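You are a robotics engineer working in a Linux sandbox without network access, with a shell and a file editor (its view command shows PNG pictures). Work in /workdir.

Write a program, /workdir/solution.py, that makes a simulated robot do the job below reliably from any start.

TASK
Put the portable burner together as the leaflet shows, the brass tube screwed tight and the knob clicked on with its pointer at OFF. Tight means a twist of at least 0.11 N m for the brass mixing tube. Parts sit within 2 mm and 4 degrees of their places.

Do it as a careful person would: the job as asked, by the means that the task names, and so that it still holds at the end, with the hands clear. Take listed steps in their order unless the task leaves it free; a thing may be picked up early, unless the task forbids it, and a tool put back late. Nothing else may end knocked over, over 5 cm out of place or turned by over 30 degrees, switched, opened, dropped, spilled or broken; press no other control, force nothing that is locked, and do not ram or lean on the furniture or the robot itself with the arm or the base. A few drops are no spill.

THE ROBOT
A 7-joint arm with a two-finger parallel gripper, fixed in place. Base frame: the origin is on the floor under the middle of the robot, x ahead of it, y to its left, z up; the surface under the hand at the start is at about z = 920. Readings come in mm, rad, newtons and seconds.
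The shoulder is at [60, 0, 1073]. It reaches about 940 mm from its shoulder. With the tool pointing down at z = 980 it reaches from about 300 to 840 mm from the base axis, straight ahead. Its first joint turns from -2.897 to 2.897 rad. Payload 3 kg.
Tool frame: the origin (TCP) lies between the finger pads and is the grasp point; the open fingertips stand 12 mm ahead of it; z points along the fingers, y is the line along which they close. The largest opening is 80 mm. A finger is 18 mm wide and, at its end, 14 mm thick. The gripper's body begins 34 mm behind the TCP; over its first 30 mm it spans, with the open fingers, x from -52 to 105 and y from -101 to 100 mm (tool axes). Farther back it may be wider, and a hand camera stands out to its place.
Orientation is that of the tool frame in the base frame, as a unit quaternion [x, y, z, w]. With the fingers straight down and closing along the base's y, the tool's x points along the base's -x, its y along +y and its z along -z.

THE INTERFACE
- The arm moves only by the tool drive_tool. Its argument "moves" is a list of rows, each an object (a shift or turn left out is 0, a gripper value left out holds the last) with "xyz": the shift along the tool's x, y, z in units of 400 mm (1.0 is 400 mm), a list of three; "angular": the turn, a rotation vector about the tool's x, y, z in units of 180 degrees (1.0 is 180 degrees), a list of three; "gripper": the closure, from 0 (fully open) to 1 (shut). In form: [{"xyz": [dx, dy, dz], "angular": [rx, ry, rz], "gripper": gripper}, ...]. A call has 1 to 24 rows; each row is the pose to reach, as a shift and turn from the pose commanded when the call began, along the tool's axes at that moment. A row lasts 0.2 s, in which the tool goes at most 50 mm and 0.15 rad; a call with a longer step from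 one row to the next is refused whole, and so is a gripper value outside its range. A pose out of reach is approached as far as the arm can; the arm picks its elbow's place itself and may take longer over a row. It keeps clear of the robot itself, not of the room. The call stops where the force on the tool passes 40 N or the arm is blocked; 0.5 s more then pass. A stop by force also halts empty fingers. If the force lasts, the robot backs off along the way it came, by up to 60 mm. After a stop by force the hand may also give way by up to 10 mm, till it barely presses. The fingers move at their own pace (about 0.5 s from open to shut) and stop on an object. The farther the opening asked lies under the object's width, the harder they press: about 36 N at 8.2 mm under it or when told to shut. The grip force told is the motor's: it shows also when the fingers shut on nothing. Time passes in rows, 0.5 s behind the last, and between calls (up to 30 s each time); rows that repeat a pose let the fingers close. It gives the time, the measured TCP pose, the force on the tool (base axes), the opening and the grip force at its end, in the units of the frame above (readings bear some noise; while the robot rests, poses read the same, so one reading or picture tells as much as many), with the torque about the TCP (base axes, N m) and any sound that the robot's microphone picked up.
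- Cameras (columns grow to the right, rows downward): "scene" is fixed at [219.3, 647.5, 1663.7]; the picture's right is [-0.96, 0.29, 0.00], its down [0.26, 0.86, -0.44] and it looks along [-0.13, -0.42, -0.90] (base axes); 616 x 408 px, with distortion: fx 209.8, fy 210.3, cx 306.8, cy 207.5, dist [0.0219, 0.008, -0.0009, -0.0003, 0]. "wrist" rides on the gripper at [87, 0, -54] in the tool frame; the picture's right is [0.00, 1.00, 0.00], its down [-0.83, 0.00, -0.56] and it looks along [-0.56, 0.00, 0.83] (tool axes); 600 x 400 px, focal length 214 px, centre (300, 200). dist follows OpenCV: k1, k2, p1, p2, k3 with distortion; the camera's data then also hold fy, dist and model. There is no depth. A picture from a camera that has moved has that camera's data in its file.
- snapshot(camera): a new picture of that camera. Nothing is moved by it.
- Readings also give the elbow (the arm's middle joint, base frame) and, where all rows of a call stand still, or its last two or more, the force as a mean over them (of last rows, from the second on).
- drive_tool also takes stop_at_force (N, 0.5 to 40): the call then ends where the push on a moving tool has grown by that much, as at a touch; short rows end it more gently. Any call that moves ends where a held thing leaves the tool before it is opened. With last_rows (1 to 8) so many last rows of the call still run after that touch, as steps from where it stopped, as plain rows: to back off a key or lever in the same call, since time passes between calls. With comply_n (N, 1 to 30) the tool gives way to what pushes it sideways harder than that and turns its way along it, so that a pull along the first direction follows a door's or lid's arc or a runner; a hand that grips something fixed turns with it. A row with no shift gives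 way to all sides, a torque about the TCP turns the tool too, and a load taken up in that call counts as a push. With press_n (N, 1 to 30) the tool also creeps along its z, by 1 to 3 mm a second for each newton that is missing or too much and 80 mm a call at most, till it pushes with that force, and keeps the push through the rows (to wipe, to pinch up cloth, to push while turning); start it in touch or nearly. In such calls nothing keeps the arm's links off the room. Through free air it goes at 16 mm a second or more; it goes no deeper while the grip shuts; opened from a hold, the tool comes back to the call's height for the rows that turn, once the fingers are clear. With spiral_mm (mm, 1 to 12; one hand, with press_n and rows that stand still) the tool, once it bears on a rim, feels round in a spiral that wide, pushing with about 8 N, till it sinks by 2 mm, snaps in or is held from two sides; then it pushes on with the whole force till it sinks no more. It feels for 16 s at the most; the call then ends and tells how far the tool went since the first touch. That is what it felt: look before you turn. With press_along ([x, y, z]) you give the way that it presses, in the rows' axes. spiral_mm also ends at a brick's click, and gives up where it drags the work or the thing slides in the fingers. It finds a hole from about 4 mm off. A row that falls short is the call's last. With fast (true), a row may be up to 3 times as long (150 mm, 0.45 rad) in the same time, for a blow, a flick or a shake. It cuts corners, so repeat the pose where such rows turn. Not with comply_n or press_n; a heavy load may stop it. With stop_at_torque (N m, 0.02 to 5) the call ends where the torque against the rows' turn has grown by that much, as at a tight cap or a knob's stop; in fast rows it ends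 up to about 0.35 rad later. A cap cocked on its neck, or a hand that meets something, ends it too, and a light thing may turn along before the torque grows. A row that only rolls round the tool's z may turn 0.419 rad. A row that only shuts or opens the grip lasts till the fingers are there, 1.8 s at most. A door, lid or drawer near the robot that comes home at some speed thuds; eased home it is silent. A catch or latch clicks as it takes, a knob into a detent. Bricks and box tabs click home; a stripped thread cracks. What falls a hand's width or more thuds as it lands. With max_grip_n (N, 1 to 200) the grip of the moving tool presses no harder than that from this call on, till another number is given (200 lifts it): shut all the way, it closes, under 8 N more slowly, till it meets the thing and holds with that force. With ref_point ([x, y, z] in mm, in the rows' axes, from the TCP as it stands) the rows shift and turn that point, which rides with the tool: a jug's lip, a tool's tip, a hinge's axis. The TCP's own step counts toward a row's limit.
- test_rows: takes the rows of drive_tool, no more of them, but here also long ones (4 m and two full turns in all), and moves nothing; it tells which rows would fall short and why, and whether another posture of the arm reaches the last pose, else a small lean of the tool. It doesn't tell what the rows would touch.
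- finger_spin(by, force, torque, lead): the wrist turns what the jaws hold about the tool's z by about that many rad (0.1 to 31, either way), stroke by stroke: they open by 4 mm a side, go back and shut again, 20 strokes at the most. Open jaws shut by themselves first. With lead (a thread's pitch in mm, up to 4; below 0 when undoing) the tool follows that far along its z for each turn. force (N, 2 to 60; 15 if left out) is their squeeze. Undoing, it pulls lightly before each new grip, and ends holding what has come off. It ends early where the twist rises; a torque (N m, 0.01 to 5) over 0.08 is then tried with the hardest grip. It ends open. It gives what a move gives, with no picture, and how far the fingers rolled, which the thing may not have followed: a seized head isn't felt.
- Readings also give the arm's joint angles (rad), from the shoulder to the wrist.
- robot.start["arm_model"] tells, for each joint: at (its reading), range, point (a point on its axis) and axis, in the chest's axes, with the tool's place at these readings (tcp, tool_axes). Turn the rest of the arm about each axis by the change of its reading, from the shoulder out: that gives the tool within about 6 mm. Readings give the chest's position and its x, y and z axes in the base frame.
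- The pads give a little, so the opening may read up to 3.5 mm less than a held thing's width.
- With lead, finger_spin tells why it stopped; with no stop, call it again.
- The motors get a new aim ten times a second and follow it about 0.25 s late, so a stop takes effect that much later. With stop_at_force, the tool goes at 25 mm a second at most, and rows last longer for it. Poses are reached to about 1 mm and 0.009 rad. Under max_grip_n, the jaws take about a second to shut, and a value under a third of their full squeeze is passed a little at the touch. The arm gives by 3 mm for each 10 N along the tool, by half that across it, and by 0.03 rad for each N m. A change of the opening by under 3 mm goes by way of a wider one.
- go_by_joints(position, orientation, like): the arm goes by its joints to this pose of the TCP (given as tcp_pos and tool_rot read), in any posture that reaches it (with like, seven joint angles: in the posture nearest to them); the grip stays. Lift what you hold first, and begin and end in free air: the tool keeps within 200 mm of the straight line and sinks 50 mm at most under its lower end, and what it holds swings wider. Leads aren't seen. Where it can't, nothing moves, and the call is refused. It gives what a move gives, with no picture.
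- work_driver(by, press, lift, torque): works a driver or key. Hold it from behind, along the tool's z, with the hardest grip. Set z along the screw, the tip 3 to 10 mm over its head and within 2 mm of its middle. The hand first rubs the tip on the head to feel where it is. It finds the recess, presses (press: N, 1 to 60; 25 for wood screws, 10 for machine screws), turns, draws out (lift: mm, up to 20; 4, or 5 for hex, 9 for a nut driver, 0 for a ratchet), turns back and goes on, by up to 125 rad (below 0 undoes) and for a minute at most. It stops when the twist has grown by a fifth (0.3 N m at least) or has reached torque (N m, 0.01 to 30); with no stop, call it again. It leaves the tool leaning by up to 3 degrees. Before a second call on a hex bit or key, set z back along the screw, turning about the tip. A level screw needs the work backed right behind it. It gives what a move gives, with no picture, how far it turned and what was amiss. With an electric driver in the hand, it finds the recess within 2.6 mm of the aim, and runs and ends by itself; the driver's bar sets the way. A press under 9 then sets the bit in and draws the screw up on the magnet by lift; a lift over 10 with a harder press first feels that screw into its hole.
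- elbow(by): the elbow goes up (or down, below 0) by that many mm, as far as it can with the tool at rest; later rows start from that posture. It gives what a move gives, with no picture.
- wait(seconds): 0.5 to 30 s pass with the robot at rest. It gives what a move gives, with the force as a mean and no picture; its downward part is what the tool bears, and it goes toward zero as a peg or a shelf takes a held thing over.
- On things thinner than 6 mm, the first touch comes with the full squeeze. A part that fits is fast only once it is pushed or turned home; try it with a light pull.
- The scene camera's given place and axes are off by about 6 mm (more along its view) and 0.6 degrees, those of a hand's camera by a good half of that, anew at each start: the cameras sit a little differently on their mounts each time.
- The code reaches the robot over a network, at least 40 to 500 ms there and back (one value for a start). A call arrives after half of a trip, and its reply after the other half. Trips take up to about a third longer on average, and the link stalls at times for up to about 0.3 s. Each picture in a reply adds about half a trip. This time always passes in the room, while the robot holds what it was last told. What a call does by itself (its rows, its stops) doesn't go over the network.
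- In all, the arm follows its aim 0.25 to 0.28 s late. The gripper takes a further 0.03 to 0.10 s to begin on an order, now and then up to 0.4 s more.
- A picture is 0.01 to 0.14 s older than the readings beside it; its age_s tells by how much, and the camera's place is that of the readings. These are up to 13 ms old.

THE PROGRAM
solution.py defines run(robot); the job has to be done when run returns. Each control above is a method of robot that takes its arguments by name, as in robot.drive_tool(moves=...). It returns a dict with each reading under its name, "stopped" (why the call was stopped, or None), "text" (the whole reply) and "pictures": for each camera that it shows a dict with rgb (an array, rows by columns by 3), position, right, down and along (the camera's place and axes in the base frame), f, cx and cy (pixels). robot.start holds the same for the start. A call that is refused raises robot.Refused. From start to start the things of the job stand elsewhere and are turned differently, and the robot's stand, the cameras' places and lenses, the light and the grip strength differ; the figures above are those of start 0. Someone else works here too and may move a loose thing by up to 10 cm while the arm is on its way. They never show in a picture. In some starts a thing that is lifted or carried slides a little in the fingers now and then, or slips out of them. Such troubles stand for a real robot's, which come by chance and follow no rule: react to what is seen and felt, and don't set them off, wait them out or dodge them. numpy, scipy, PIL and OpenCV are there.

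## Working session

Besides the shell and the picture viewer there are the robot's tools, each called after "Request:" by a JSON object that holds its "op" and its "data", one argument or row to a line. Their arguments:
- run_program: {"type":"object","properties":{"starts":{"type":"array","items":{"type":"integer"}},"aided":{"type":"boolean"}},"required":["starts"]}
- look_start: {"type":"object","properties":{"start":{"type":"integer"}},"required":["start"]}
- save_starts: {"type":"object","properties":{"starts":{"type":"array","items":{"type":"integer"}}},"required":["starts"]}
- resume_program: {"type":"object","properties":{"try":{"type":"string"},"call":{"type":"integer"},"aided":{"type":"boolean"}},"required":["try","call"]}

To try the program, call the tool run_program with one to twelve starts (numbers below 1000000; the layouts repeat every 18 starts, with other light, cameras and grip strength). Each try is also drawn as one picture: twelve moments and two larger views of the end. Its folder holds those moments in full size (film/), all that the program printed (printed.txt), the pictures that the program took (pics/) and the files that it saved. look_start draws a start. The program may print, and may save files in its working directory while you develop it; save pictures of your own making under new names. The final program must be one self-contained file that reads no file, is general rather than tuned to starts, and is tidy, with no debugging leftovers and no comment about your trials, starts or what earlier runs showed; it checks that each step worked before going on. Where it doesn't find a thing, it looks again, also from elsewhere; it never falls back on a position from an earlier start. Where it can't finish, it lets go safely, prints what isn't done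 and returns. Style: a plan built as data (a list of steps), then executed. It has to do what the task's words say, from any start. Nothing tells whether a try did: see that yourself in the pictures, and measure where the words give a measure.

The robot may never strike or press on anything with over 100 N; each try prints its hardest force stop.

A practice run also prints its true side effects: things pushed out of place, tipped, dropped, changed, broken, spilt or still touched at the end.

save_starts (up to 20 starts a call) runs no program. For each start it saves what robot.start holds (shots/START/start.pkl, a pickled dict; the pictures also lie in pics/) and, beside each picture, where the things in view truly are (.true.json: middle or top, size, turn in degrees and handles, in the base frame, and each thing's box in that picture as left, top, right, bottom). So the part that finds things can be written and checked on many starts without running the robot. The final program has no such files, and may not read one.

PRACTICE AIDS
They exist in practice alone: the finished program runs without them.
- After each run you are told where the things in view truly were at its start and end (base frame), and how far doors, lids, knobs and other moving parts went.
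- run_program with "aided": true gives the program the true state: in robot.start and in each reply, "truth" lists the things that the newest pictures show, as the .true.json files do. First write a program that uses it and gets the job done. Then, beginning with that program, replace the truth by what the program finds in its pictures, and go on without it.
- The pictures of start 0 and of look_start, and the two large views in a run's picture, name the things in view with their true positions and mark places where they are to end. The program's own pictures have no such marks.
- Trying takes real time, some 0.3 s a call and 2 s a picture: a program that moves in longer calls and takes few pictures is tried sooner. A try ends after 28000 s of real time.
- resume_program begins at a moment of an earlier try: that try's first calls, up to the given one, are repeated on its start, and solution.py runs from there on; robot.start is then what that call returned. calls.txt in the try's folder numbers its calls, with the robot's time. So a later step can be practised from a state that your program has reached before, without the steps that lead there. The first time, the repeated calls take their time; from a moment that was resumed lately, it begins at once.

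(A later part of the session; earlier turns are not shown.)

```bash
cd /workdir; cat src/22_search.py src/25_relief.py src/27_scene.py src/30_arm.py src/35_plan.py
```

```text
# ---------------------------------------------------------------- searching pictures

def depth_map(view, bodies, cell=3):
    """How far the camera sees at each pixel before one of the bodies or the hand is in the way."""
    height, width = view.rgb.shape[:2]
    pixels = np.stack(np.meshgrid(np.arange(1, width, cell), np.arange(1, height, cell)), -1)
    far = cast(view.eye, view.rays(pixels.reshape(-1, 2)), list(bodies) + view.own)[0].reshape(pixels.shape[:2])
    return cv2.resize(np.minimum(far, 1e4), (width, height), interpolation=cv2.INTER_NEAREST)


def scan(views, shape, others, spots, step, yaws):
    """Tries a standing body at all spots and yaws; gives each spot's best score (1 at most) and yaw."""
    depths = [depth_map(view, others) for view in views]
    blurs = [max(1, 0.4 * step * view.focal / (view.eye[2] - spots[0, 2])) for view in views]
    slopes = [view.slopes(blur) for view, blur in zip(views, blurs)]
    tiles = np.unique(np.round(spots[:, :2] / (30 * step)), axis=0, return_inverse=True)[1].ravel()
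    agree, seen = np.zeros((2, len(yaws), len(spots)))
    for t in range(tiles.max() + 1):
        members = np.flatnonzero(tiles == t)
        middle = spots[members].mean(0)
        for k, yaw in enumerate(yaws):
            T = flat(*middle, yaw)
            for view, slope, depth, blur in zip(views, slopes, depths, blurs):
                outline = Outline(view, shape, T, spacing=step, whole=True)
                points = apply(T, outline.points) + (spots[members] - middle)[:, None]
                pixels = view.pixels(points)
                column, row = np.moveaxis(np.clip(pixels + 0.5, 0, np.array(depth.shape[::-1]) - 1).astype(int), -1, 0)
                shows = view.within(pixels) & (np.linalg.norm(points - view.eye, axis=-1) < depth[row, column] + 5)
                rise = np.einsum("spdc,pc->spd", slope[row, column], outline.mix)
                match = (rise * outline.normals(T)).sum(-1) / (np.linalg.norm(rise, axis=-1) + 0.02 / blur)
                agree[k, members] += (match * shows).sum(1) / max(len(outline.points), 1)
                seen[k, members] += shows.sum(1) / max(len(outline.points), 1)
    score = agree / (seen + 0.25)
    return score.max(0), np.asarray(yaws)[score.argmax(0)]


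def peaks(spots, score, yaw, count, gap):
    """The best-scoring poses that lie at least gap apart."""
    score, found = score.copy(), []
    while len(found) < count and score.max() > 0:
        k = score.argmax()
        found.append((score[k], flat(*spots[k], yaw[k])))
        score[np.linalg.norm(spots - spots[k], axis=1) < gap] = 0
    return found


def grid(frame, xs, ys, step, z):
    x, y = np.meshgrid(np.arange(xs[0], xs[1] + 1, step), np.arange(ys[0], ys[1] + 1, step))
    spots = apply(frame, np.stack([x.ravel(), y.ravel(), 0 * x.ravel()], 1))
    spots[:, 2] = z
    return spots


def likeness(views, shape, T, others):
    """How well the colours within and around a body's outline suit its paints, from 0 to 1."""
    tally = {}
    for view in views:
        corners = view.pixels(apply(T, rim_points(shape, 20)))
        low, high = np.maximum(corners.min(0) - 12, 0), np.minimum(corners.max(0) + 12, view.rgb.shape[1::-1])
        pixels = np.stack(np.meshgrid(np.arange(low[0], high[0]), np.arange(low[1], high[1])), -1)
        if not pixels.size:
            continue
        bodies = [(shape, T)] + list(others) + view.own
        _, paint, owner = (a.reshape(pixels.shape[:2]) for a in cast(view.eye, view.rays(pixels.reshape(-1, 2)), bodies))
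        away = ndimage.distance_transform_edt(owner != 0)
        around = (owner < 0) & (away > 4) & (away < 12)
        if not (owner == 0).any() or around.sum() < 20:
            continue
        colour = np.log(view.colours(pixels) + 4)
        ratio = colour - np.median(colour[around], 0)
        light, warm = ratio.mean(2), ratio[..., 0] - ratio[..., 2]
        judged = (owner == 0) | (owner < 0) & (away > 1.5) & (away <= 4)
        for kind, (dark, bright, cold, hot) in TINTS.items():
            suits = (light > dark) & (light < bright) & (warm > cold) & (warm < hot)
            tally.setdefault(kind, []).extend(suits[judged & (paint == kind)])
    return min([np.mean(suits) for suits in tally.values() if len(suits) > 5], default=0.0)


def turn_to_pointer(views, T):
    """Turns a knob's pose so that its x lies along the white bar on its top."""
    angles = np.arange(0, 360, 3)
    points = apply(T, np.arange(4, 15, 2)[:, None, None] * heading(angles) + (0, 0, 22))
    light = sum(view.colours(view.pixels(points)).mean((0, 2)) for view in views)
    return T @ flat(0, 0, 0, angles[ndimage.gaussian_filter1d(light, 3, mode="wrap").argmax()])


# ---------------------------------------------------------------- room to move

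class Relief:
    """The heights of the bodies as seen from above, grown by each of several margins."""
    CELL = 2
    CORNER, SIZE = np.array([-400, -1000]), np.array([760, 1000])
    MARGINS = np.array([0, 2, 4, 6, 8, 12, 16, 20])

    def __init__(self, bodies):
        heights = np.zeros(self.SIZE, np.float32)
        for shape, T in bodies:
            rim = apply(T, rim_points(shape, 5))
            (x0, y0), (x1, y1) = self.cells(rim.min(0) - 20), self.cells(rim.max(0) + 20)
            places = np.moveaxis(np.mgrid[x0:x1, y0:y1], 0, -1) * self.CELL + self.CORNER
            eye = np.array([0, 0, 1e6])
            rays = unit(np.c_[places.reshape(-1, 2), np.full(places.size // 2, TABLE_Z)] - eye)
            top = eye[2] + rays[:, 2] * cast(eye, rays, [(shape, T)])[0]
            heights[x0:x1, y0:y1] = np.maximum(heights[x0:x1, y0:y1], top.reshape(places.shape[:2]))
        sizes = 2 * self.MARGINS[1:] // self.CELL + 1
        self.heights = np.stack([cv2.dilate(heights, cv2.getStructuringElement(cv2.MORPH_ELLIPSE, (size, size))) + margin
                                 for size, margin in zip(sizes, self.MARGINS[1:])], -1)

    def cells(self, points):
        return np.clip(np.round((points[..., :2] - self.CORNER) / self.CELL), 0, self.SIZE - 1).astype(int)

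    def room(self, points):
        """For each point, the widest margin that it keeps from the bodies and from the space under them."""
        cells = self.cells(points)
        return self.MARGINS[(points[..., 2:] > self.heights[cells[..., 0], cells[..., 1]]).sum(-1)]


# ---------------------------------------------------------------- what is known of the scene

SURE = 0.55


class Thing:
    """A thing and where it was last seen: in the base frame, or on what carries it."""

    def __init__(self, kind, place=None, on=None):
        self.kind, self.place, self.on = kind, place, on

    @property
    def known(self):
        return self.place is not None and (not isinstance(self.on, Thing) or self.on.known)

    @property
    def pose(self):
        return self.place if self.on is None else self.on.pose @ self.place

    def put(self, T, on=None):
        self.place, self.on = T if on is None else inv(on.pose) @ T, on


class Scene:
    def __init__(self):
        kinds = [CASE, REST, WALL, HOB, LEAFLET, DRIP_RING, LARGE_CROWN, CAP_RING, SMALL_CROWN, TUBE, KNOB, SMALL_CAP]
        self.things = [Thing(kind) for kind in kinds]
        self.case, self.rest = self.things[:2]
        self.things += [Thing(WOK_FINGER, slot, self.rest) for slot in REST_SLOTS]

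    def of(self, kind):
        return [thing for thing in self.things if thing.kind is kind]

    def bodies(self, *but):
        return [(thing.kind.shape, thing.pose) for thing in self.things if thing.known and thing not in but]

    def riders(self, thing):
        return [other for other in self.things if other.on is thing]

    def pattern(self, thing):
        """What to look for: the thing's plainest features and all that it carries."""
        return (thing.kind.pattern or thing.kind.shape) + [
            solid for rider in self.riders(thing) for solid in moved(rider.kind.shape, rider.place)]

    def judge(self, thing, views, T, slack=3):
        """Fits a standing thing near the pose T; gives its pose and how sure that is (None: it doesn't show)."""
        kind, riders = thing.kind, self.riders(thing)
        others = self.bodies(thing, *riders)
        if kind is CASE:
            others += [(rider.kind.shape, T @ rider.place) for rider in riders]
            found = fit(views, kind.shape, T, [slack, slack, 0, 0, 0, slack / 2], others)
        elif kind is WOK_FINGER:
            found = fit(views, kind.shape, T, [2, 2, 0.3, 1, 1, 2], others)
        elif isinstance(kind, Part):
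            found = fit(views, self.pattern(thing), T, [slack, slack, 0, 0, 0, 0], others, (5, 3, 2, 2))
            if kind is KNOB:
                found = fit(views, kind.shape, turn_to_pointer(views, found.pose), [1, 1, 0, 0, 0, 5], others, (3, 2, 2))
            found.share = likeness(views, kind.shape, found.pose, others)
        else:
            found = fit(views, self.pattern(thing), T, [slack, slack, 0, 0, 0, slack / 2], others)
        return found.pose, found.share if found.count >= 12 else None

    def search(self, thing, views, frame, xs, ys, step=3, yaws=(0,)):
        """Looks for a thing within a rectangle of the frame; tells whether it was found."""
        others = self.bodies(thing, *self.riders(thing))
        spots = grid(frame, xs, ys, step, CASE_Z if thing is self.case else TABLE_Z)
        small = isinstance(thing.kind, Part)
        if small:
            spots = spots[Relief(others).room(spots) >= 12]
        score, yaw = scan(views, self.pattern(thing), others, spots, step, yaw_of(frame) + np.asarray(yaws))
        best, found = 0, None
        for match, T in peaks(spots, score, yaw, 5 if small else 1, 15):
            T, sure = self.judge(thing, views, T, step)
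            trace("peak", thing, T, match, sure)
            if match > (0.47 if small else 0.3) and (sure or 0) > SURE and match * sure > best:
                best, found = match * sure, T
        if found is not None:
            thing.put(found)
        return found is not None


# ---------------------------------------------------------------- moving the arm

REACH = 706


def tool_down(xyz, yaw):
    return flat(*xyz, yaw) @ POINT_DOWN


def tool_yaw(T):
    """The way the hand faces, seen from above: from its camera towards its fingers."""
    return yaw_of(T @ POINT_DOWN)


def bearing(T):
    return np.degrees(np.arctan2(T[1, 3] - SHOULDER[1], T[0, 3] - SHOULDER[0]))


def wrist_turn(T):
    """The hand's yaw against the line from the shoulder; the last joint allows -119 to 209."""
    return wrap(tool_yaw(T) - bearing(T) - 45) + 45


def stretch(T):
    """How far the wrist's middle joint is from the shoulder; the arm allows a little more than REACH."""
    along, across = apply(inv(T), SHOULDER)[2] + 210, np.hypot(*apply(inv(T), SHOULDER)[:2])
    return np.hypot(along, across - 88)


def at_height(T, z):
    """The pose straight above T, leaning outward as far as the arm needs to get there."""
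    for lean in range(0, 40, 2):
        raised = pose(turn=lean * heading(bearing(T) - 90)) @ T
        raised[:3, 3] = *T[:2, 3], z
        if stretch(raised) < REACH - 10:
            break
    return raised


def line(start, goal, pace):
    """Poses along a straight line, gentle at both ends, turning the way the wrist allows."""
    spin = wrist_turn(goal) - wrist_turn(start) + wrap(bearing(goal) - bearing(start))
    lean = turn_of(flat(0, 0, 0, -spin) @ goal @ inv(start))
    way = goal[:3, 3] - start[:3, 3]
    need = max(np.linalg.norm(way) / pace, (abs(spin) + np.linalg.norm(lean)) / 8.3)
    count = 1
    while (steps := np.minimum(np.minimum(np.arange(count), np.arange(count)[::-1]) + 1, 3) / 3).sum() < need:
        count += 1
    poses = []
    for share in np.cumsum(steps) / steps.sum():
        T = flat(0, 0, 0, share * spin) @ pose(turn=share * lean) @ start
        T[:3, 3] = start[:3, 3] + share * way
        poses.append(T)
    return poses


class Arm:
    """The robot, driven by poses in the base frame."""

    def __init__(self, robot):
        self.robot = robot
        self.mount = np.eye(4)
        self.note(robot.start)
        self.aim = self.pose

    def note(self, reply):
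        self.reply = reply
        self.pose = pose(reply["tcp_pos"])
        self.pose[:3, :3] = Rotation.from_quat(reply["tool_rot"]).as_matrix()
        self.gap = reply["finger_gap"]
        self.force = np.array(reply["wrist_force"])
        return reply

    def drive(self, poses, gap=None, **options):
        """Runs through the poses in one call; tells whether it was stopped."""
        rows = []
        for T in poses:
            step = inv(self.aim) @ T
            rows.append({"xyz": (step[:3, 3] / 400).tolist(), "angular": (turn_of(step) / 180).tolist()})
            if gap is not None:
                rows[-1]["gripper"] = float(np.clip(1 - gap / 80, 0, 1))
        reply = self.note(self.robot.drive_tool(moves=rows, **options))
        off = inv(poses[-1]) @ self.pose
        lost = reply["stopped"] or "press_n" in options or np.linalg.norm(off[:3, 3]) > 2.5
        self.aim = self.pose if lost else poses[-1] @ pose(0.25 * off[:3, 3], 0.25 * turn_of(off))
        return bool(reply["stopped"])

    def move(self, goal, pace=42, gap=None, **options):
        """Goes straight to the goal at up to pace mm a row; tells whether it was stopped."""
        poses = line(self.aim, goal, pace) + [goal]
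        while poses:
            if self.drive(poses[:24], gap, **options):
                return True
            poses = line(self.aim, goal, pace) + [goal] if len(poses) > 24 else []
        return False

    def open_to(self, gap, **options):
        self.drive([self.aim], gap, **options)

    def look(self):
        return View(self.robot.snapshot(camera="wrist")["pictures"]["wrist"], self.mount, self.gap)


# ---------------------------------------------------------------- choosing grasps and routes

LEANS = (0, -5, 5, -10, 10, -15, 15, -20, 20, -25, 25, -30, 30)
HOVER = 40    # over a part, for the last look before gripping it
OVER = 24     # over a seat, for the last look before setting a part down


@dataclass
class Grasp:
    cost: float = np.inf
    thing: Thing = None
    grip: np.ndarray = None    # the tool in the part's frame
    turn: np.ndarray = None    # of the part's frame as it is picked up
    seat: np.ndarray = None    # the part's pose as it is set down


def strain(relief, tool, fingers=None):
    """How awkward a pose of the tool is: for the wrist, the arm's reach and the room around the hand."""
    if not -100 < wrist_turn(tool) < 190 or stretch(shifted(tool, (0, 0, OVER))) > REACH:
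        return np.inf
    body = apply(tool, HAND_POINTS)
    room = min(relief.room(body).min(), body[:, 2].min() - TABLE_Z)
    if fingers is not None:
        room = min(room, relief.room(apply(tool, fingers)).min())
    awkward = ((wrist_turn(tool) - 40) / 120) ** 2 + max(0, stretch(shifted(tool, (0, 0, HOVER))) - 675) / 8
    return 50 / room + awkward if room >= 2 else np.inf


def choose_grasp(scene, thing, seats):
    """The easiest way to take a thing from where it is to one of the seats."""
    kind, best = thing.kind, Grasp()
    relief = Relief(scene.bodies(thing))
    fingers = None if thing.on is scene.case else finger_points(kind.opening)
    turns = [flat(0, 0, 0, turn) for turn in kind.turns]
    for lean in LEANS:
        tip = np.add(kind.spot, (0, 0, 9 * abs(np.sin(np.radians(lean)))))
        for yaw in kind.yaws:
            grip = flat(*tip, yaw) @ pose(turn=(0, lean, 0)) @ POINT_DOWN @ pose((0, 0, -FINGERTIP))
            ends = [seat @ turn for seat in seats for turn in turns]
            picking = [strain(relief, thing.pose @ turn @ grip, fingers) for turn in turns]
            if min(picking) < best.cost:
                placing = [strain(relief, end @ grip) for end in ends]
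                cost = min(picking) + min(placing) + lean ** 2 / 100
                if cost < best.cost:
                    best = Grasp(cost, thing, grip, turns[np.argmin(picking)], ends[np.argmin(placing)])
    return best


def choose_route(relief, points, start, goal, hub):
    """The corners of a way up, across and down that keeps the points, in the tool's frame, clear of everything."""
    def inward(T):
        way = (hub[:3, 3] - T[:3, 3]) * (1, 1, 0)
        return shifted(T, unit(way) * min(130, np.linalg.norm(way)))

    best, route = np.inf, None
    for z in range(1040, 1260, 25):
        first, last = at_height(start, max(z, start[2, 3])), at_height(goal, max(z, goal[2, 3]))
        for middle in ([], [inward(first)], [inward(last)], [inward(first), inward(last)]):
            corners = [first] + middle + [last]
            poses = [T for a, b in zip(corners, corners[1:]) for T in line(a, b, 30)]
            rooms = np.array([relief.room(apply(T, points)).min() for T in poses])
            cost = ((20 - rooms) ** 2).sum() / 20 + 3 * len(middle) + z / 50
            if rooms.min() > 0 and cost < best and all(-110 < wrist_turn(T) < 200 for T in middle):
                best, route = cost, corners + [goal]
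    return route
```

```bash
cd /workdir; cat dev/dbg.py dev/lib.py dev/t_find.py dev/t_plan.py dev/m.sh
```

```text
import pickle as _pk
np.set_printoptions(suppress=True, linewidth=200, precision=2)
_n = [0]
def _keep(tag, pic, arm, truth=None):
    _n[0] += 1
    _pk.dump({'pic': pic, 'mount': arm.mount, 'gap': arm.gap, 'at': arm.pose, 'truth': truth}, open(f'snap_{_n[0]:03d}_{tag}.pkl', 'wb'))
def snap(arm, tag, cam='wrist'):
    rep = arm.robot.snapshot(camera=cam); pic = rep['pictures'][cam]; _keep(tag, pic, arm, rep.get('truth')); arm.truth = rep.get('truth')
    return View(pic, arm.mount, arm.gap) if cam == 'wrist' else View(pic)
_SKIP = ('clock', 'tcp_pos', 'tool_rot', 'wrist_force', 'moment', 'finger_gap', 'grip_force', 'joint', 'elbow', 'chest')
def show(arm, tag):
    r = arm.reply
    print(f"{tag:10s} t={r['clock']} p={arm.pose[:3,3]} e={arm.pose[:3,3]-arm.aim[:3,3]} F={r['wrist_force']} M={r['moment']} gap={r['finger_gap']} g={r['grip_force']} q3={r['joint angles'][2]}", ' | '.join(l for l in r['text'].split('\n') if not l.startswith(_SKIP)))
def desc(T): return f"{T[:3,3]} yaw={yaw_of(T):.1f} zax={T[:2,2]*57.3}"
M1 = pose((0.1, 2.16, -0.76), (0.1, -0.21, 0))
TC1 = flat(457.56, 33.4, 978, -91.63)
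def truth(arm, name):
    for t in arm.truth or []:
        if t['name'] == name: print('   truth', name, t['centre'], t['yaw'], t['tilt'], t['foot_top_z']); a_ = arm; a_.truthz = t['foot_top_z'] if 'case' not in name else getattr(arm, 'truthz', None)
def ring_cycle(a, name, shape, T, radius, height, depth, open_gap, pick_yaw, place_yaw, side, seat, others, release, over=50):
    """side: +1 the ring's middle lies towards tool +y"""
    def grasp(T, yaw): return tool_down(T[:3, 3] + (0, 0, height - depth + 12) - side * radius * heading(yaw + 90), yaw)
    up = a.aim.copy(); up[2, 3] = 1090; a.move(up)
    G = grasp(T, pick_yaw)
    h = G.copy(); h[2, 3] = 1090; a.move(h, gap=open_gap)
    a.move(shifted(G, (0, 0, 45))); show(a, 'hover')
    v = snap(a, name + '_hover'); f = fit([v], shape, T, [3, 3, 0, 0, 0, 0], [(CASE, TC1)]); print(desc(f.pose), f.share, f.count)
    T = f.pose; G = grasp(T, pick_yaw)
    a.move(G, stop_at_force=6); show(a, 'down')
    a.open_to(0); show(a, 'shut')
    v = snap(a, name + '_shut'); H = inv(v.tool) @ T; print('H0', desc(H @ POINT_DOWN))
    a.move(shifted(G, (0, 0, 130)), 25); show(a, 'up')
    v = snap(a, name + '_held'); f = fit([v], shape, v.tool @ H, [2, 2, 2, 3, 3, 0], [(CASE, TC1)]); H = inv(v.tool) @ f.pose; print('H1', desc(H @ POINT_DOWN), f.share, f.count)
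    P = grasp(shifted(TC1, (0, 0, seat)), place_yaw)
    a.move(shifted(P, (0, 0, over - seat)), 30); show(a, 'over')
    v = snap(a, name + '_over'); f = fit([v], shape, v.tool @ H, [2, 2, 2, 3, 3, 0], [(CASE, TC1)] + others); H = inv(v.tool) @ f.pose; print('H2', desc(H @ POINT_DOWN), f.share, f.count)
    c = fit([v], CASE, TC1, [2, 2, 0, 0, 0, 1], [(shape, f.pose)] + others); print('case', desc(c.pose), c.share, c.count)
    P[:2, 3] += c.pose[:2, 3] - (P @ H)[:2, 3]
    a.move(shifted(P, (0, 0, 14 if seat != 14 else 24)), 10); show(a, 'near')
    v = snap(a, name + '_near')
    a.move(shifted(P, (0, 0, -8)), 2, stop_at_force=4); show(a, 'touch')
    v = snap(a, name + '_touch'); print('bottom', (v.tool @ H)[:3, 3] - c.pose[:3, 3]); truth(a, name)
    a.open_to(a.gap + release); show(a, 'open')
    a.move(shifted(a.aim, (0, 0, 45)), 10); show(a, 'off')
    v = snap(a, name + '_set'); truth(a, name); truth(a, 'portable burner case')
    f = fit([v], shape, shifted(c.pose, (0, 0, seat)), [2, 2, 2, 1, 1, 0], [(CASE, c.pose)] + others); print('set', desc(f.pose), f.share, f.count)
def settle(a, goal, tol=0.35, tries=3):
    for k in range(tries):
        e = goal[:3, 3] - a.pose[:3, 3]; r = turn_of(goal @ inv(a.pose))
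        print('   settle', e, r)
        if np.linalg.norm(e[:2]) < tol and np.linalg.norm(r) < 0.35: break
        T = pose(turn=r) @ a.aim; T[:3, 3] = a.aim[:3, 3] + e
        a.drive([T, T])
def truths(arm, name, near):
    c = [t for t in arm.truth or [] if t['name'] == name]
    if c:
        t = min(c, key=lambda t: np.linalg.norm(np.array(t['centre'][:2]) - near[:2, 3])); print('   truth', name, t['centre'], t['yaw'], t['tilt'], t['foot_top_z'])
import glob,pickle,sys
for f in sorted(glob.glob('/workdir/src/*.py')): exec(compile(open(f).read(),f,'exec'))
from PIL import Image
LOG=[]
def trace(*a): LOG.append(a)
np.set_printoptions(suppress=True,linewidth=200,precision=2)
def load(f): return pickle.load(open(f,'rb'))
def overlay(view,items,scale=4,pad=25,others=(),box=None,gamma=1.3):
    """items: (shape,T)"""
    os_=[]
    for k,(shape,T) in enumerate(items):
        o=Outline(view,shape,T,list(others)+[b for j,b in enumerate(items) if j!=k])
        if len(o.points): o.search(T,2); os_.append((o,view.pixels(apply(T,o.points)),o.misses(T)))
    if box is None:
        if os_:
            P=np.concatenate([p for o,p,m in os_]); box=np.r_[np.maximum(P.min(0)-pad,0),P.max(0)+pad].astype(int)
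        else: box=(0,0,600,400)
    im=view.rgb[box[1]:box[3],box[0]:box[2]]; im=(255*(im/255)**(1/gamma)).astype('u1')
    if scale>20: scale=scale/max(im.shape[:2])
    im=cv2.resize(im,None,fx=scale,fy=scale,interpolation=cv2.INTER_CUBIC)
    for o,p,m in os_:
        for q,w,e in zip(p,o.weight,m):
            c=(0,255,0) if w>.15 and abs(e)<.9 else (255,0,0)
            cv2.circle(im,tuple(((q-box[:2]+.5)*scale-.5).round().astype(int).tolist()),1,c,-1)
    return im
def save(ims,out='/workdir/v/a.png',cols=2):
    h=max(i.shape[0] for i in ims); w=max(i.shape[1] for i in ims)
    W=np.zeros((h*((len(ims)+cols-1)//cols),w*cols,3),'u1')
    for k,i in enumerate(ims): W[(k//cols)*h:(k//cols)*h+i.shape[0],(k%cols)*w:(k%cols)*w+i.shape[1]]=i
    Image.fromarray(W).save(out)
def snaps(run): return {'_'.join(f.split('/')[-1].split('_')[2:])[:-4]:load(f) for f in sorted(glob.glob(f'/workdir/runs/{run}*/snap*.pkl'))}
def dimfit(views,make,d0,T,slack,others=(),mount_slack=np.zeros(6),dslack=1.0,iters=4):
    """fit dims too (dev only). make(d)->shape with the same topology"""
    d=np.array(d0,float); slack=np.r_[slack,mount_slack]; free=slack>0; x=np.zeros(free.sum()); dslack=np.broadcast_to(dslack,len(d))
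    def unpack(x):
        full=np.zeros(12); full[free]=x*slack[free]; return T@pose(full[:3],full[3:6]),pose(full[6:9],full[9:])
    for it in range(iters):
        reach=(5,3,2,2,2,2,2)[it]
        body,mount=unpack(x); os_=[]; D=[]
        for v in views:
            old=v.camera; v.camera=old@mount
            o=Outline(v,make(d),body,others); 
            if len(o.points):
                o.search(body,reach)
                # derivative of points wrt dims by nearest edge points
                def pts(dd):
                    P=[]
                    for s in make(dd): P.append(apply(s.at,s.edges(apply(inv(body@s.at),v.eye),2.0)[0]))
                    return np.concatenate(P)
                from scipy.spatial import cKDTree
                G=[]
                for k in range(len(d)):
                    e=np.eye(len(d))[k]*1e-4; P=pts(d+e); dist,i=cKDTree(P).query(o.points); g=(P[i]-o.points)/1e-4; g[dist>1e-3]=0; G.append(g)
                os_.append(o); D.append(np.array(G))
            v.camera=old
        P0=[o.points.copy() for o in os_]
        def res(y):
            body,mount=unpack(y[:len(x)]); out=[]
            for o,G,P in zip(os_,D,P0):
                o.points=P+np.einsum('k,kij->ij',y[len(x):],G); out.append(o.misses(body,o.view.camera@mount)*np.sqrt(o.weight))
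            return np.concatenate(out+[y[:len(x)]*.5,(d+y[len(x):]-d0)/dslack*.5])
        r=least_squares(res,np.r_[x,0*d],loss='cauchy',f_scale=reach/5)
        x=r.x[:len(x)]; d=d+r.x[len(x):]
    body,mount=unpack(x)
    print('dims',d,'pos',body[:3,3],'yaw %.2f tilt %.2f'%(yaw_of(body),tilt_of(body)),'mount',mount[:3,3],turn_of(mount),'med',np.median(abs(r.fun)).round(3),len(r.fun))
    return d,body,mount
def lsn(run): return sorted(glob.glob(f'/workdir/runs/{run}*/snap*.pkl'))
def vw(f):
    d=load(f); return View(d['pic'],d['mount'],d['gap']) if d['pic']['rgb'].shape[1]==600 else View(d['pic'])
TC1 = flat(457.56, 33.4, 978, -91.63)
def desc(T): return f"{T[:3,3]} yaw={yaw_of(T):.1f} zax={T[:2,2]*57.3}"
import json,time
def layout(s):
    """merged truth of layout s%18"""
    th=[]
    L=[json.load(open(f'/workdir/shots/{s%18}/pics/000_{c}.true.json'))['things'] for c in ('scene','wrist')]+[load(f)['truth'] for f in glob.glob(f'/workdir/runs/01[34]_start{18+s%18}/snap*')]
    for l in L:
        for t in l:
            if not any(t['name']==u['name'] and np.linalg.norm(np.subtract(t['centre'],u['centre']))<5 for u in th): th.append(t)
    out={}
    for t in th:
        T=flat(*t['centre'][:2],t['foot_top_z'][0],t['yaw']); n=t['name']
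        if 'case' in n: T=T@pose((0,20,58))
        if 'wok' in n: T=T@pose((22.3,0,0)); out.setdefault('wok',[]).append(T); continue
        if 'knob' in n: T=T@flat(0,0,0,90)
        out[n]=T
    return out
def survey(s): return {f.split('_')[-1][:-4]:vw(f) for f in sorted(glob.glob(f'/workdir/runs/01[34]_start{s}/snap*'))}
def csurvey(s):
    V=survey(s); C,M=load('/workdir/dev/cal.pkl')[s]
    for v in V.values(): v.camera=v.given@M
    return V,C
NAMES={'brass mixing tube':TUBE,'drip ring':DRIP_RING,'large burner crown':LARGE_CROWN,'cap ring':CAP_RING,'small burner crown':SMALL_CROWN,'small burner cap':SMALL_CAP,'gas knob':KNOB}
exec(open('/workdir/dev/lib.py').read())
def job(s):
    out=[]
    V,C=csurvey(s); L=layout(s); t0=time.time()
    S=Scene(); S.case.put(C)
    R=[V['right'],V['side']]; Lf=[V['left']]
    for kind,vs,xs,ys,step,yaws in [(WALL,R,(330,620),(0,0),4,range(-16,17,2)),(LEAFLET,R,(40,340),(100,420),8,range(-32,33,4)),(REST,R,(130,440),(-180,300),8,range(-90,90,8)),
        (HOB,Lf,(-440,-440),(-20,320),4,range(-16,17,2))]+[(k,Lf,(-780,-130),(-280,160),3,(0,)) for k in (DRIP_RING,LARGE_CROWN,CAP_RING)]+[(k,R,(-60,500),(-280,340),3,(0,)) for k in (SMALL_CROWN,TUBE,KNOB,SMALL_CAP)]:
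        LOG.clear(); t=S.of(kind)[0]; ok=S.search(t,vs,C,xs,ys,step,yaws)
        res=sorted(LOG,key=lambda r:-r[3]*(r[4] or 0)); tr=L.get(kind.name)
        out.append(f"{kind.name:19s} {s} "+' '.join(f"[{r[3]:.2f} {r[4] or -1:.2f} "+(f"d={apart(r[2],tr):.0f}]" if tr is not None else f"{(inv(C)@r[2])[:2,3]} {yaw_of(r[2]):.1f}]") for r in res[:3])+('' if ok and (tr is None or apart(t.pose,tr)<4) else ' MISS')+f" t={time.time()-t0:.0f}"+(f" yaw {wrap(yaw_of(t.pose)-yaw_of(tr)):.1f}" if ok and kind in(KNOB,REST) else ''))
    pickle.dump([(t.kind.name,t.place) for t in S.things],open(f'/workdir/dev/scene{s}.pkl','wb'))
    return '\n'.join(out)
from multiprocessing import Pool
with Pool(2) as p:
    for r in p.imap(job,[int(a) for a in sys.argv[1:]] or range(18,36)): print(r,flush=True)
exec(open('/workdir/dev/lib.py').read())
STEPS=[(TUBE,flat(0,0,4)),(DRIP_RING,flat(0,0,0)),(LARGE_CROWN,flat(0,0,4)),(CAP_RING,flat(0,0,22)),(SMALL_CROWN,flat(0,0,20)),(SMALL_CAP,flat(0,0,42))]+[(WOK_FINGER,flat(0,0,0,a)@pose((102,0,0))) for a in SLOT_ANGLES]+[(KNOB,flat(0,-118,2,90))]
def scene(s):
    S=Scene(); L=layout(s)
    for t,(n,p) in zip(S.things,load(f'/workdir/dev/scene{s}.pkl')): t.place=p
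    S.rest.place=L['finger rest']
    return S
def rooms(S,t,G,fing):
    r=Relief(S.bodies(t)); b=apply(G,HAND_POINTS)
    return f"{r.room(b).min():2d}/{min(b[:,2].min()-920,99):2.0f}"+(f"/{r.room(apply(G,finger_points(t.kind.opening))).min():2d}" if fing else '')+f" w{wrist_turn(G):4.0f} s{stretch(G):.0f}"
def job(s):
    S=scene(s); out=[]; t0=time.time(); done=[]
    W=S.of(WALL)[0].pose
    for kind,seat in STEPS:
        g=min([choose_grasp(S,t,[S.case.pose@seat]) for t in S.of(kind) if t not in done],key=lambda g:g.cost)
        if g.thing is None:
            t=[t for t in S.of(kind) if t not in done][0]
            out.append(f"{s} {kind.name:19s} NONE wall {-apply(inv(W),t.pose[:3,3])[0]:.0f} at {(inv(S.case.pose)@t.pose)[:2,3]}"); done.append(t); t.put(S.case.pose@seat,S.case); continue
        t=g.thing; G=t.pose@g.turn@g.grip; P=g.seat@g.grip
        out.append(f"{s} {kind.name:19s} cost {g.cost:4.1f} lean {180-tilt_of(G):2.0f} pick {rooms(S,t,G,1)} place {rooms(S,t,P,0)} wall {-apply(inv(W),t.pose[:3,3])[0]:.0f} t={time.time()-t0:.0f}")
        done.append(t); t.put(g.seat,S.case)
    return '\n'.join(out)
if __name__=='__main__':
  from multiprocessing import Pool
  with Pool(2) as p:
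    for r in p.imap(job,[int(a) for a in sys.argv[1:]] or range(18,36)): print(r,flush=True)
#!/bin/bash
# m.sh RUN 'regex' cols scale
python3 - "$@" <<'PY'
import sys,glob,re
sys.path.insert(0,'/workdir/dev'); from mont import mont
a=sys.argv[1:]
fs=[f for f in sorted(glob.glob(f'/workdir/runs/{a[0]}*/snap*.pkl')) if re.search(a[1],f)]
mont(fs,'/workdir/v/a.png',int(a[2]) if len(a)>2 else 3,tuple(map(int,a[4].split(','))) if len(a)>4 else None,float(a[3]) if len(a)>3 else 0.8); print(len(fs))
PY
```

```bash
cd /workdir; for f in e5 e6 e7 e8 e9 e10 e11 e12; do echo "#### $f"; cat dev/$f.py; done; ls; ls runs 2>/dev/null | head -30
```

```text
#### e5
def run(robot):
    a = Arm(robot); a.mount = M1
    tube = flat(361.3, -135.3, 920)
    a.move(tool_down((361, -135, 1000), 90), gap=40); show(a, 'hover')
    v = snap(a, 'tube'); f = fit([v], TUBE, tube, [3, 3, 0, 0, 0, 0], [(CASE, TC1)]); print(desc(f.pose), f.share, f.count)
    G = tool_down(f.pose[:3, 3] + (0, 0, 24), 90)
    a.move(G, stop_at_force=8); show(a, 'down')
    a.open_to(0); show(a, 'shut')
    H = inv(a.at) @ f.pose
    a.move(shifted(G, (0, 0, 110)), 25); show(a, 'up')
    v = snap(a, 'held'); f = fit([v], TUBE, v.tool @ H, [2, 2, 2, 3, 3, 0], [(CASE, TC1)]); print(desc(inv(v.tool) @ f.pose @ POINT_DOWN), f.share, f.count)
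    H = inv(v.tool) @ f.pose
    a.move(tool_down(TC1[:3, 3] + (0, 0, 24 + 35), 90), 30); show(a, 'over')
    v = snap(a, 'over'); f = fit([v], TUBE, v.tool @ H, [2, 2, 2, 3, 3, 0], [(CASE, TC1)]); print(desc(inv(v.tool) @ f.pose @ POINT_DOWN), f.share, f.count)
    c = fit([v], CASE, TC1, [2, 2, 0, 0, 0, 1], [(TUBE, f.pose)]); print(desc(c.pose), c.share, c.count)
    a.move(tool_down(TC1[:3, 3] + (0, 0, 24 + 17), 90), 10); show(a, 'near')
    a.move(tool_down(TC1[:3, 3] + (0, 0, 24 + 0), 90), 2, stop_at_force=4); show(a, 'touch')
    v = snap(a, 'touch'); truth(a, 'brass mixing tube')
    a.drive([a.aim] * 3, press_n=5, spiral_mm=2); show(a, 'spiral')
    v = snap(a, 'spiral'); truth(a, 'brass mixing tube')
    for k in range(3):
        a.note(robot.finger_spin(by=20, force=20, torque=0.16, lead=1.0)); a.aim = a.at; show(a, 'spin')
        v = snap(a, 'spin'); truth(a, 'brass mixing tube')
#### e6
def run(robot):
    a = Arm(robot); a.mount = M1
    a.move(shifted(a.aim, (0, 0, 40)), 15)
    others = [(TUBE, shifted(TC1, (0, 0, 3.6)))]
    ring_cycle(a, 'drip ring', DRIP_RING, flat(419, 264, 920), 74.2, 15.8, 10, 16, 90, 90, -1, 0, others, 8)
    others.append((DRIP_RING, TC1))
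    ring_cycle(a, 'large burner crown', LARGE_CROWN, flat(428, 441, 920), 37.4, 24, 10, 36, 90, 90, -1, 6, others, 3.3)
    others.append((LARGE_CROWN, shifted(TC1, (0, 0, 6))))
    ring_cycle(a, 'cap ring', CAP_RING, flat(431, 574, 920), 38, 14, 7, 36, 90, 90, -1, 23, others, 3.3)
#### e7
def run(robot):
    a = Arm(robot); a.mount = M1
    others = [(TUBE, shifted(TC1, (0, 0, 3.6))), (DRIP_RING, TC1), (LARGE_CROWN, shifted(TC1, (0, 0, 4))), (CAP_RING, shifted(TC1, (0, 0, 22)))]
    ring_cycle(a, 'small burner crown', SMALL_CROWN, flat(446, -144, 920), 0, 28, 8, 46, 0, 0, -1, 14, others, 8)
    z = a.truthz
    others.append((SMALL_CROWN, flat(TC1[0, 3], TC1[1, 3], z[0])))
    ring_cycle(a, 'small burner cap', SMALL_CAP, flat(351, -272, 920), 0, 15, 8, 52, 0, 0, -1, z[1] - 978 - 7, others, 8, 75)
#### e8
def wok(a, T, slot, outer, offset, tag):
    yaw = yaw_of(T) + (180 if outer else 0)
    up = a.aim.copy(); up[2, 3] = 1130; a.move(up)
    G = tool_down(apply(T, (-2, 0, 70)), yaw)
    a.move(shifted(G, (0, 0, 128)), gap=22)
    side = shifted(G, (0, 0, 45)); side[:3, 3] += (-70, 0, 0)
    a.move(side); v1 = snap(a, tag + '_side')
    a.move(shifted(G, (0, 0, 45))); v2 = snap(a, tag + '_hover')
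    rest = [(REST, flat(538, -229, 920, -90))]
    for vs in ([v1], [v2], [v1, v2]):
        f = fit(vs, WOK_FINGER, T, [2, 2, 0.3, 1, 1, 2], rest); print(desc(f.pose), f.share, f.count)
    T = f.pose; G = tool_down(apply(T, (-2, 0, 70)), yaw_of(T) + (180 if outer else 0))
    a.move(G, stop_at_force=6); settle(a, G); show(a, 'down')
    a.open_to(0); show(a, 'shut')
    v = snap(a, tag + '_shut'); H = inv(v.tool) @ T; print('H0', desc(H @ POINT_DOWN))
    a.move(shifted(G, (0, 0, 25)), 8); a.move(shifted(G, (0, 0, 150)), 25); show(a, 'up')
    v = snap(a, tag + '_held'); f = fit([v], WOK_FINGER, v.tool @ H, [1, 1, 0.5, 1, 1, 1]); print('H1', desc(inv(v.tool) @ f.pose @ POINT_DOWN), f.share, f.count)
    S = TC1 @ flat(0, 0, 0, slot) @ pose((102, 0, 0))
    P = S @ inv(H)
    a.move(shifted(P, (0, 0, 100)), 30); a.move(shifted(P, (0, 0, 24)), 20); show(a, 'over')
    v = snap(a, tag + '_over'); f = fit([v], WOK_FINGER, v.tool @ H, [1, 1, 0.5, 1, 1, 1], [(CASE, TC1)]); print('H2', desc(inv(v.tool) @ f.pose @ POINT_DOWN), f.share, f.count)
    c = fit([v], CASE, TC1, [2, 2, 0, 0, 0, 1], [(WOK_FINGER, f.pose), (DRIP_RING, TC1), (LARGE_CROWN, shifted(TC1, (0, 0, 4)))]); print('case', desc(c.pose), c.share, c.count)
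    H[1, 3] = 0
    P = S @ pose(offset) @ inv(H)
    a.move(shifted(P, (0, 0, 17)), 5); settle(a, shifted(P, (0, 0, 17))); show(a, 'near')
    v = snap(a, tag + '_near')
    a.move(shifted(a.aim, (0, 0, -24)), 2, stop_at_force=4); show(a, 'touch')
    v = snap(a, tag + '_touch'); print('foot', desc(inv(S) @ v.tool @ H)); truths(a, 'wok support finger', S)
    if (v.tool @ H)[2, 3] > 984:
        a.drive([a.aim] * 3, press_n=6, spiral_mm=3); show(a, 'spiral')
        v = snap(a, tag + '_spiral'); print('foot', desc(inv(S) @ v.tool @ H)); truths(a, 'wok support finger', S)
    a.open_to(20); show(a, 'open')
    a.move(shifted(a.aim, (0, 0, 45)), 10); show(a, 'off')
    v = snap(a, tag + '_set'); truths(a, 'wok support finger', S); truth(a, 'portable burner case')
    f = fit([v], WOK_FINGER, S, [1, 1, 1, 2, 2, 2], [(CASE, TC1), (DRIP_RING, TC1), (LARGE_CROWN, shifted(TC1, (0, 0, 4)))]); print('set', desc(inv(S) @ f.pose), f.share, f.count)
def run(robot):
    a = Arm(robot); a.mount = M1
    wok(a, flat(511, -151, 932, 90), 315, True, (0, 0, 0), 'A')
    wok(a, flat(565, -151, 932, 90), 135, False, (0, 0, 0), 'B')
    wok(a, flat(511, -307, 932, -90), 225, True, (1.5, 0, 0), 'C')
    wok(a, flat(565, -307, 932, -90), 45, True, (-1, 1.5, 0), 'D')
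#### e9
def run(robot):
    a = Arm(robot); a.mount = M1
    base = [(CASE, TC1), (DRIP_RING, TC1), (LARGE_CROWN, shifted(TC1, (0, 0, 4))), (SMALL_CROWN, shifted(TC1, (0, 0, 20)))]
    for k in range(9):
        v = snap(a, 'w'); r = fit([v], SMALL_CAP, shifted(TC1, (0, 0, 41.5)), [2, 2, 0, 0, 0, 0], base); print(desc(r.pose), r.share, r.count)
        truth(a, 'small burner cap'); truth(a, 'small burner crown')
        robot.wait(seconds=5 if k < 5 else 15)
#### e10
def run(robot):
    a = Arm(robot); a.mount = M1
    base = [(CASE, TC1), (DRIP_RING, TC1), (LARGE_CROWN, shifted(TC1, (0, 0, 4)))]
    for k, (p, yaw) in enumerate([((338, 36, 1030), 0), ((338, 36, 1020), 90), ((338, 36, 1020), 170)]):
        a.move(tool_down((338, 36, 1090), yaw)); a.move(tool_down(p, yaw)); snap(a, f'stem{k}')
    a.move(tool_down((338, 36, 1100), 90))
    T = flat(451, -230, 920, 28)
    a.move(tool_down((451, -230, 1100), 0), gap=50); a.move(tool_down((451, -230, 990), 0))
    v = snap(a, 'hover'); f = fit([v], KNOB, T, [3, 3, 0, 0, 0, 8]); T = f.pose; print(desc(T), f.share, f.count)
    G = tool_down(apply(T, (0, 0, 22)), 0)
    a.move(G, stop_at_force=6); settle(a, G, tries=1); a.open_to(0); show(a, 'shut')
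    v = snap(a, 'shut'); H = inv(v.tool) @ T; print('H0', desc(H @ POINT_DOWN))
    a.move(shifted(G, (0, 0, 130)), 25)
    v = snap(a, 'held'); f = fit([v], KNOB, v.tool @ H, [1, 1, 1, 1, 1, 4]); H = inv(v.tool) @ f.pose; print('H1', desc(H @ POINT_DOWN), f.share, f.count)
    S = TC1 @ flat(0, -120, 0, 90)
    P = S @ inv(H)
    a.move(shifted(P, (0, 0, 60))); a.move(shifted(P, (0, 0, 22)), 20)
    v = snap(a, 'over'); c = fit([v], CASE, TC1, [2, 2, 0, 0, 0, 1], base[1:] + [(KNOB, v.tool @ H)]); print('case', desc(c.pose), c.share, c.count)
    settle(a, shifted(P, (0, 0, 20))); show(a, 'near')
    a.move(shifted(a.aim, (0, 0, -24)), 2, stop_at_force=3); show(a, 'touch')
    v = snap(a, 'touch'); print('foot', desc(inv(S) @ v.tool @ H)); truth(a, 'gas knob')
    for n in (5, 10, 15, 22):
        a.drive([a.aim] * 8, press_n=n); show(a, f'press{n}')
        v = snap(a, 'press'); print('foot', desc(inv(S) @ v.tool @ H)); truth(a, 'gas knob')
    a.move(shifted(a.aim, (0, 0, 7)), 1); show(a, 'ease')
    a.move(shifted(a.aim, (0, 0, 4)), 1, stop_at_force=3); show(a, 'pull'); v = snap(a, 'pull'); truth(a, 'gas knob')
    a.open_to(46); show(a, 'open')
    a.move(shifted(a.aim, (0, 0, 45)), 10); show(a, 'off')
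    v = snap(a, 'set'); truth(a, 'gas knob'); truth(a, 'portable burner case')
    f = fit([v], KNOB, shifted(S, (0, 0, 3)), [1, 1, 2, 1, 1, 4], base); print('set', desc(inv(S) @ f.pose), f.share, f.count)
#### e11
def run(robot):
    a = Arm(robot)
    _keep('start', robot.start['pictures']['wrist'], a, robot.start['truth'])
    c = [t for t in robot.start['truth'] if 'case' in t['name']][0]
    C = flat(*c['centre'][:2], 978, c['yaw']) @ pose((0, 20, 0))
    def go(x, y, z, yaw, tag):
        a.move(tool_down(apply(C, (x, y, z - 978)), yaw_of(C) + 90 + yaw)); snap(a, tag)
        print(tag, a.reply['joint angles'], a.reply['stopped'], round(float(np.linalg.norm(a.at[:3, 3] - apply(C, (x, y, z - 978)))), 1))
    go(-400, -110, 1230, 0, 'left')
    go(0, -110, 1230, 0, 'mid')
    go(240, -110, 1230, 0, 'right')
    go(130, 30, 1200, -60, 'side')
    go(0, 0, 1090, -55, 'c0')
    go(0, 0, 1090, 55, 'c1')
    go(0, 0, 1090, 165, 'c2')
#### e12
def run(robot):
    a = Arm(robot)
    print(robot.snapshot(camera='wrist').keys())
    a.move(tool_down((450, 0, 1280), 0))
    for x in (640, 660, 670, 680, 690, 700, 710, 720):
        G = tool_down((x, 0, 1280), 0)
        step = inv(a.aim) @ G
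        print('test', robot.test_rows(moves=[{"xyz": (step[:3, 3] / 400).tolist(), "angular": (turn_of(step) / 180).tolist()}])['text'][:300].replace('\n', ' | '))
        a.move(G); print(x, round(stretch(G)), round(stretch(a.pose)), round(180 - tilt_of(a.pose), 2), a.reply['joint angles']); show(a, 'go')
    a.move(tool_down((380, 0, 1150), 0))
    for yaw in (180, -95, 185, 0):
        a.move(tool_down((380, 0, 1150), yaw)); print(yaw, a.reply['joint angles'], a.reply['elbow']); show(a, 'turn')
        if abs(a.reply['joint angles'][2]) > .3:
            a.note(robot.elbow(by=150)); print('  elbow', a.reply['joint angles'], a.reply['elbow']); show(a, 'elbow')
dev
pics
runs
shots
solution.py
src
start0
tools_view.py
v
002_start1
003_start1
004_start1
005_start1
006_start1
007_start1
008_start1
009_start1
010_start1
011_start1
012_start1
013_start18
013_start19
013_start20
013_start21
013_start22
013_start23
013_start24
013_start25
013_start26
014_start27
014_start28
014_start29
014_start30
014_start31
014_start32
014_start33
014_start34
014_start35
015_start1
```

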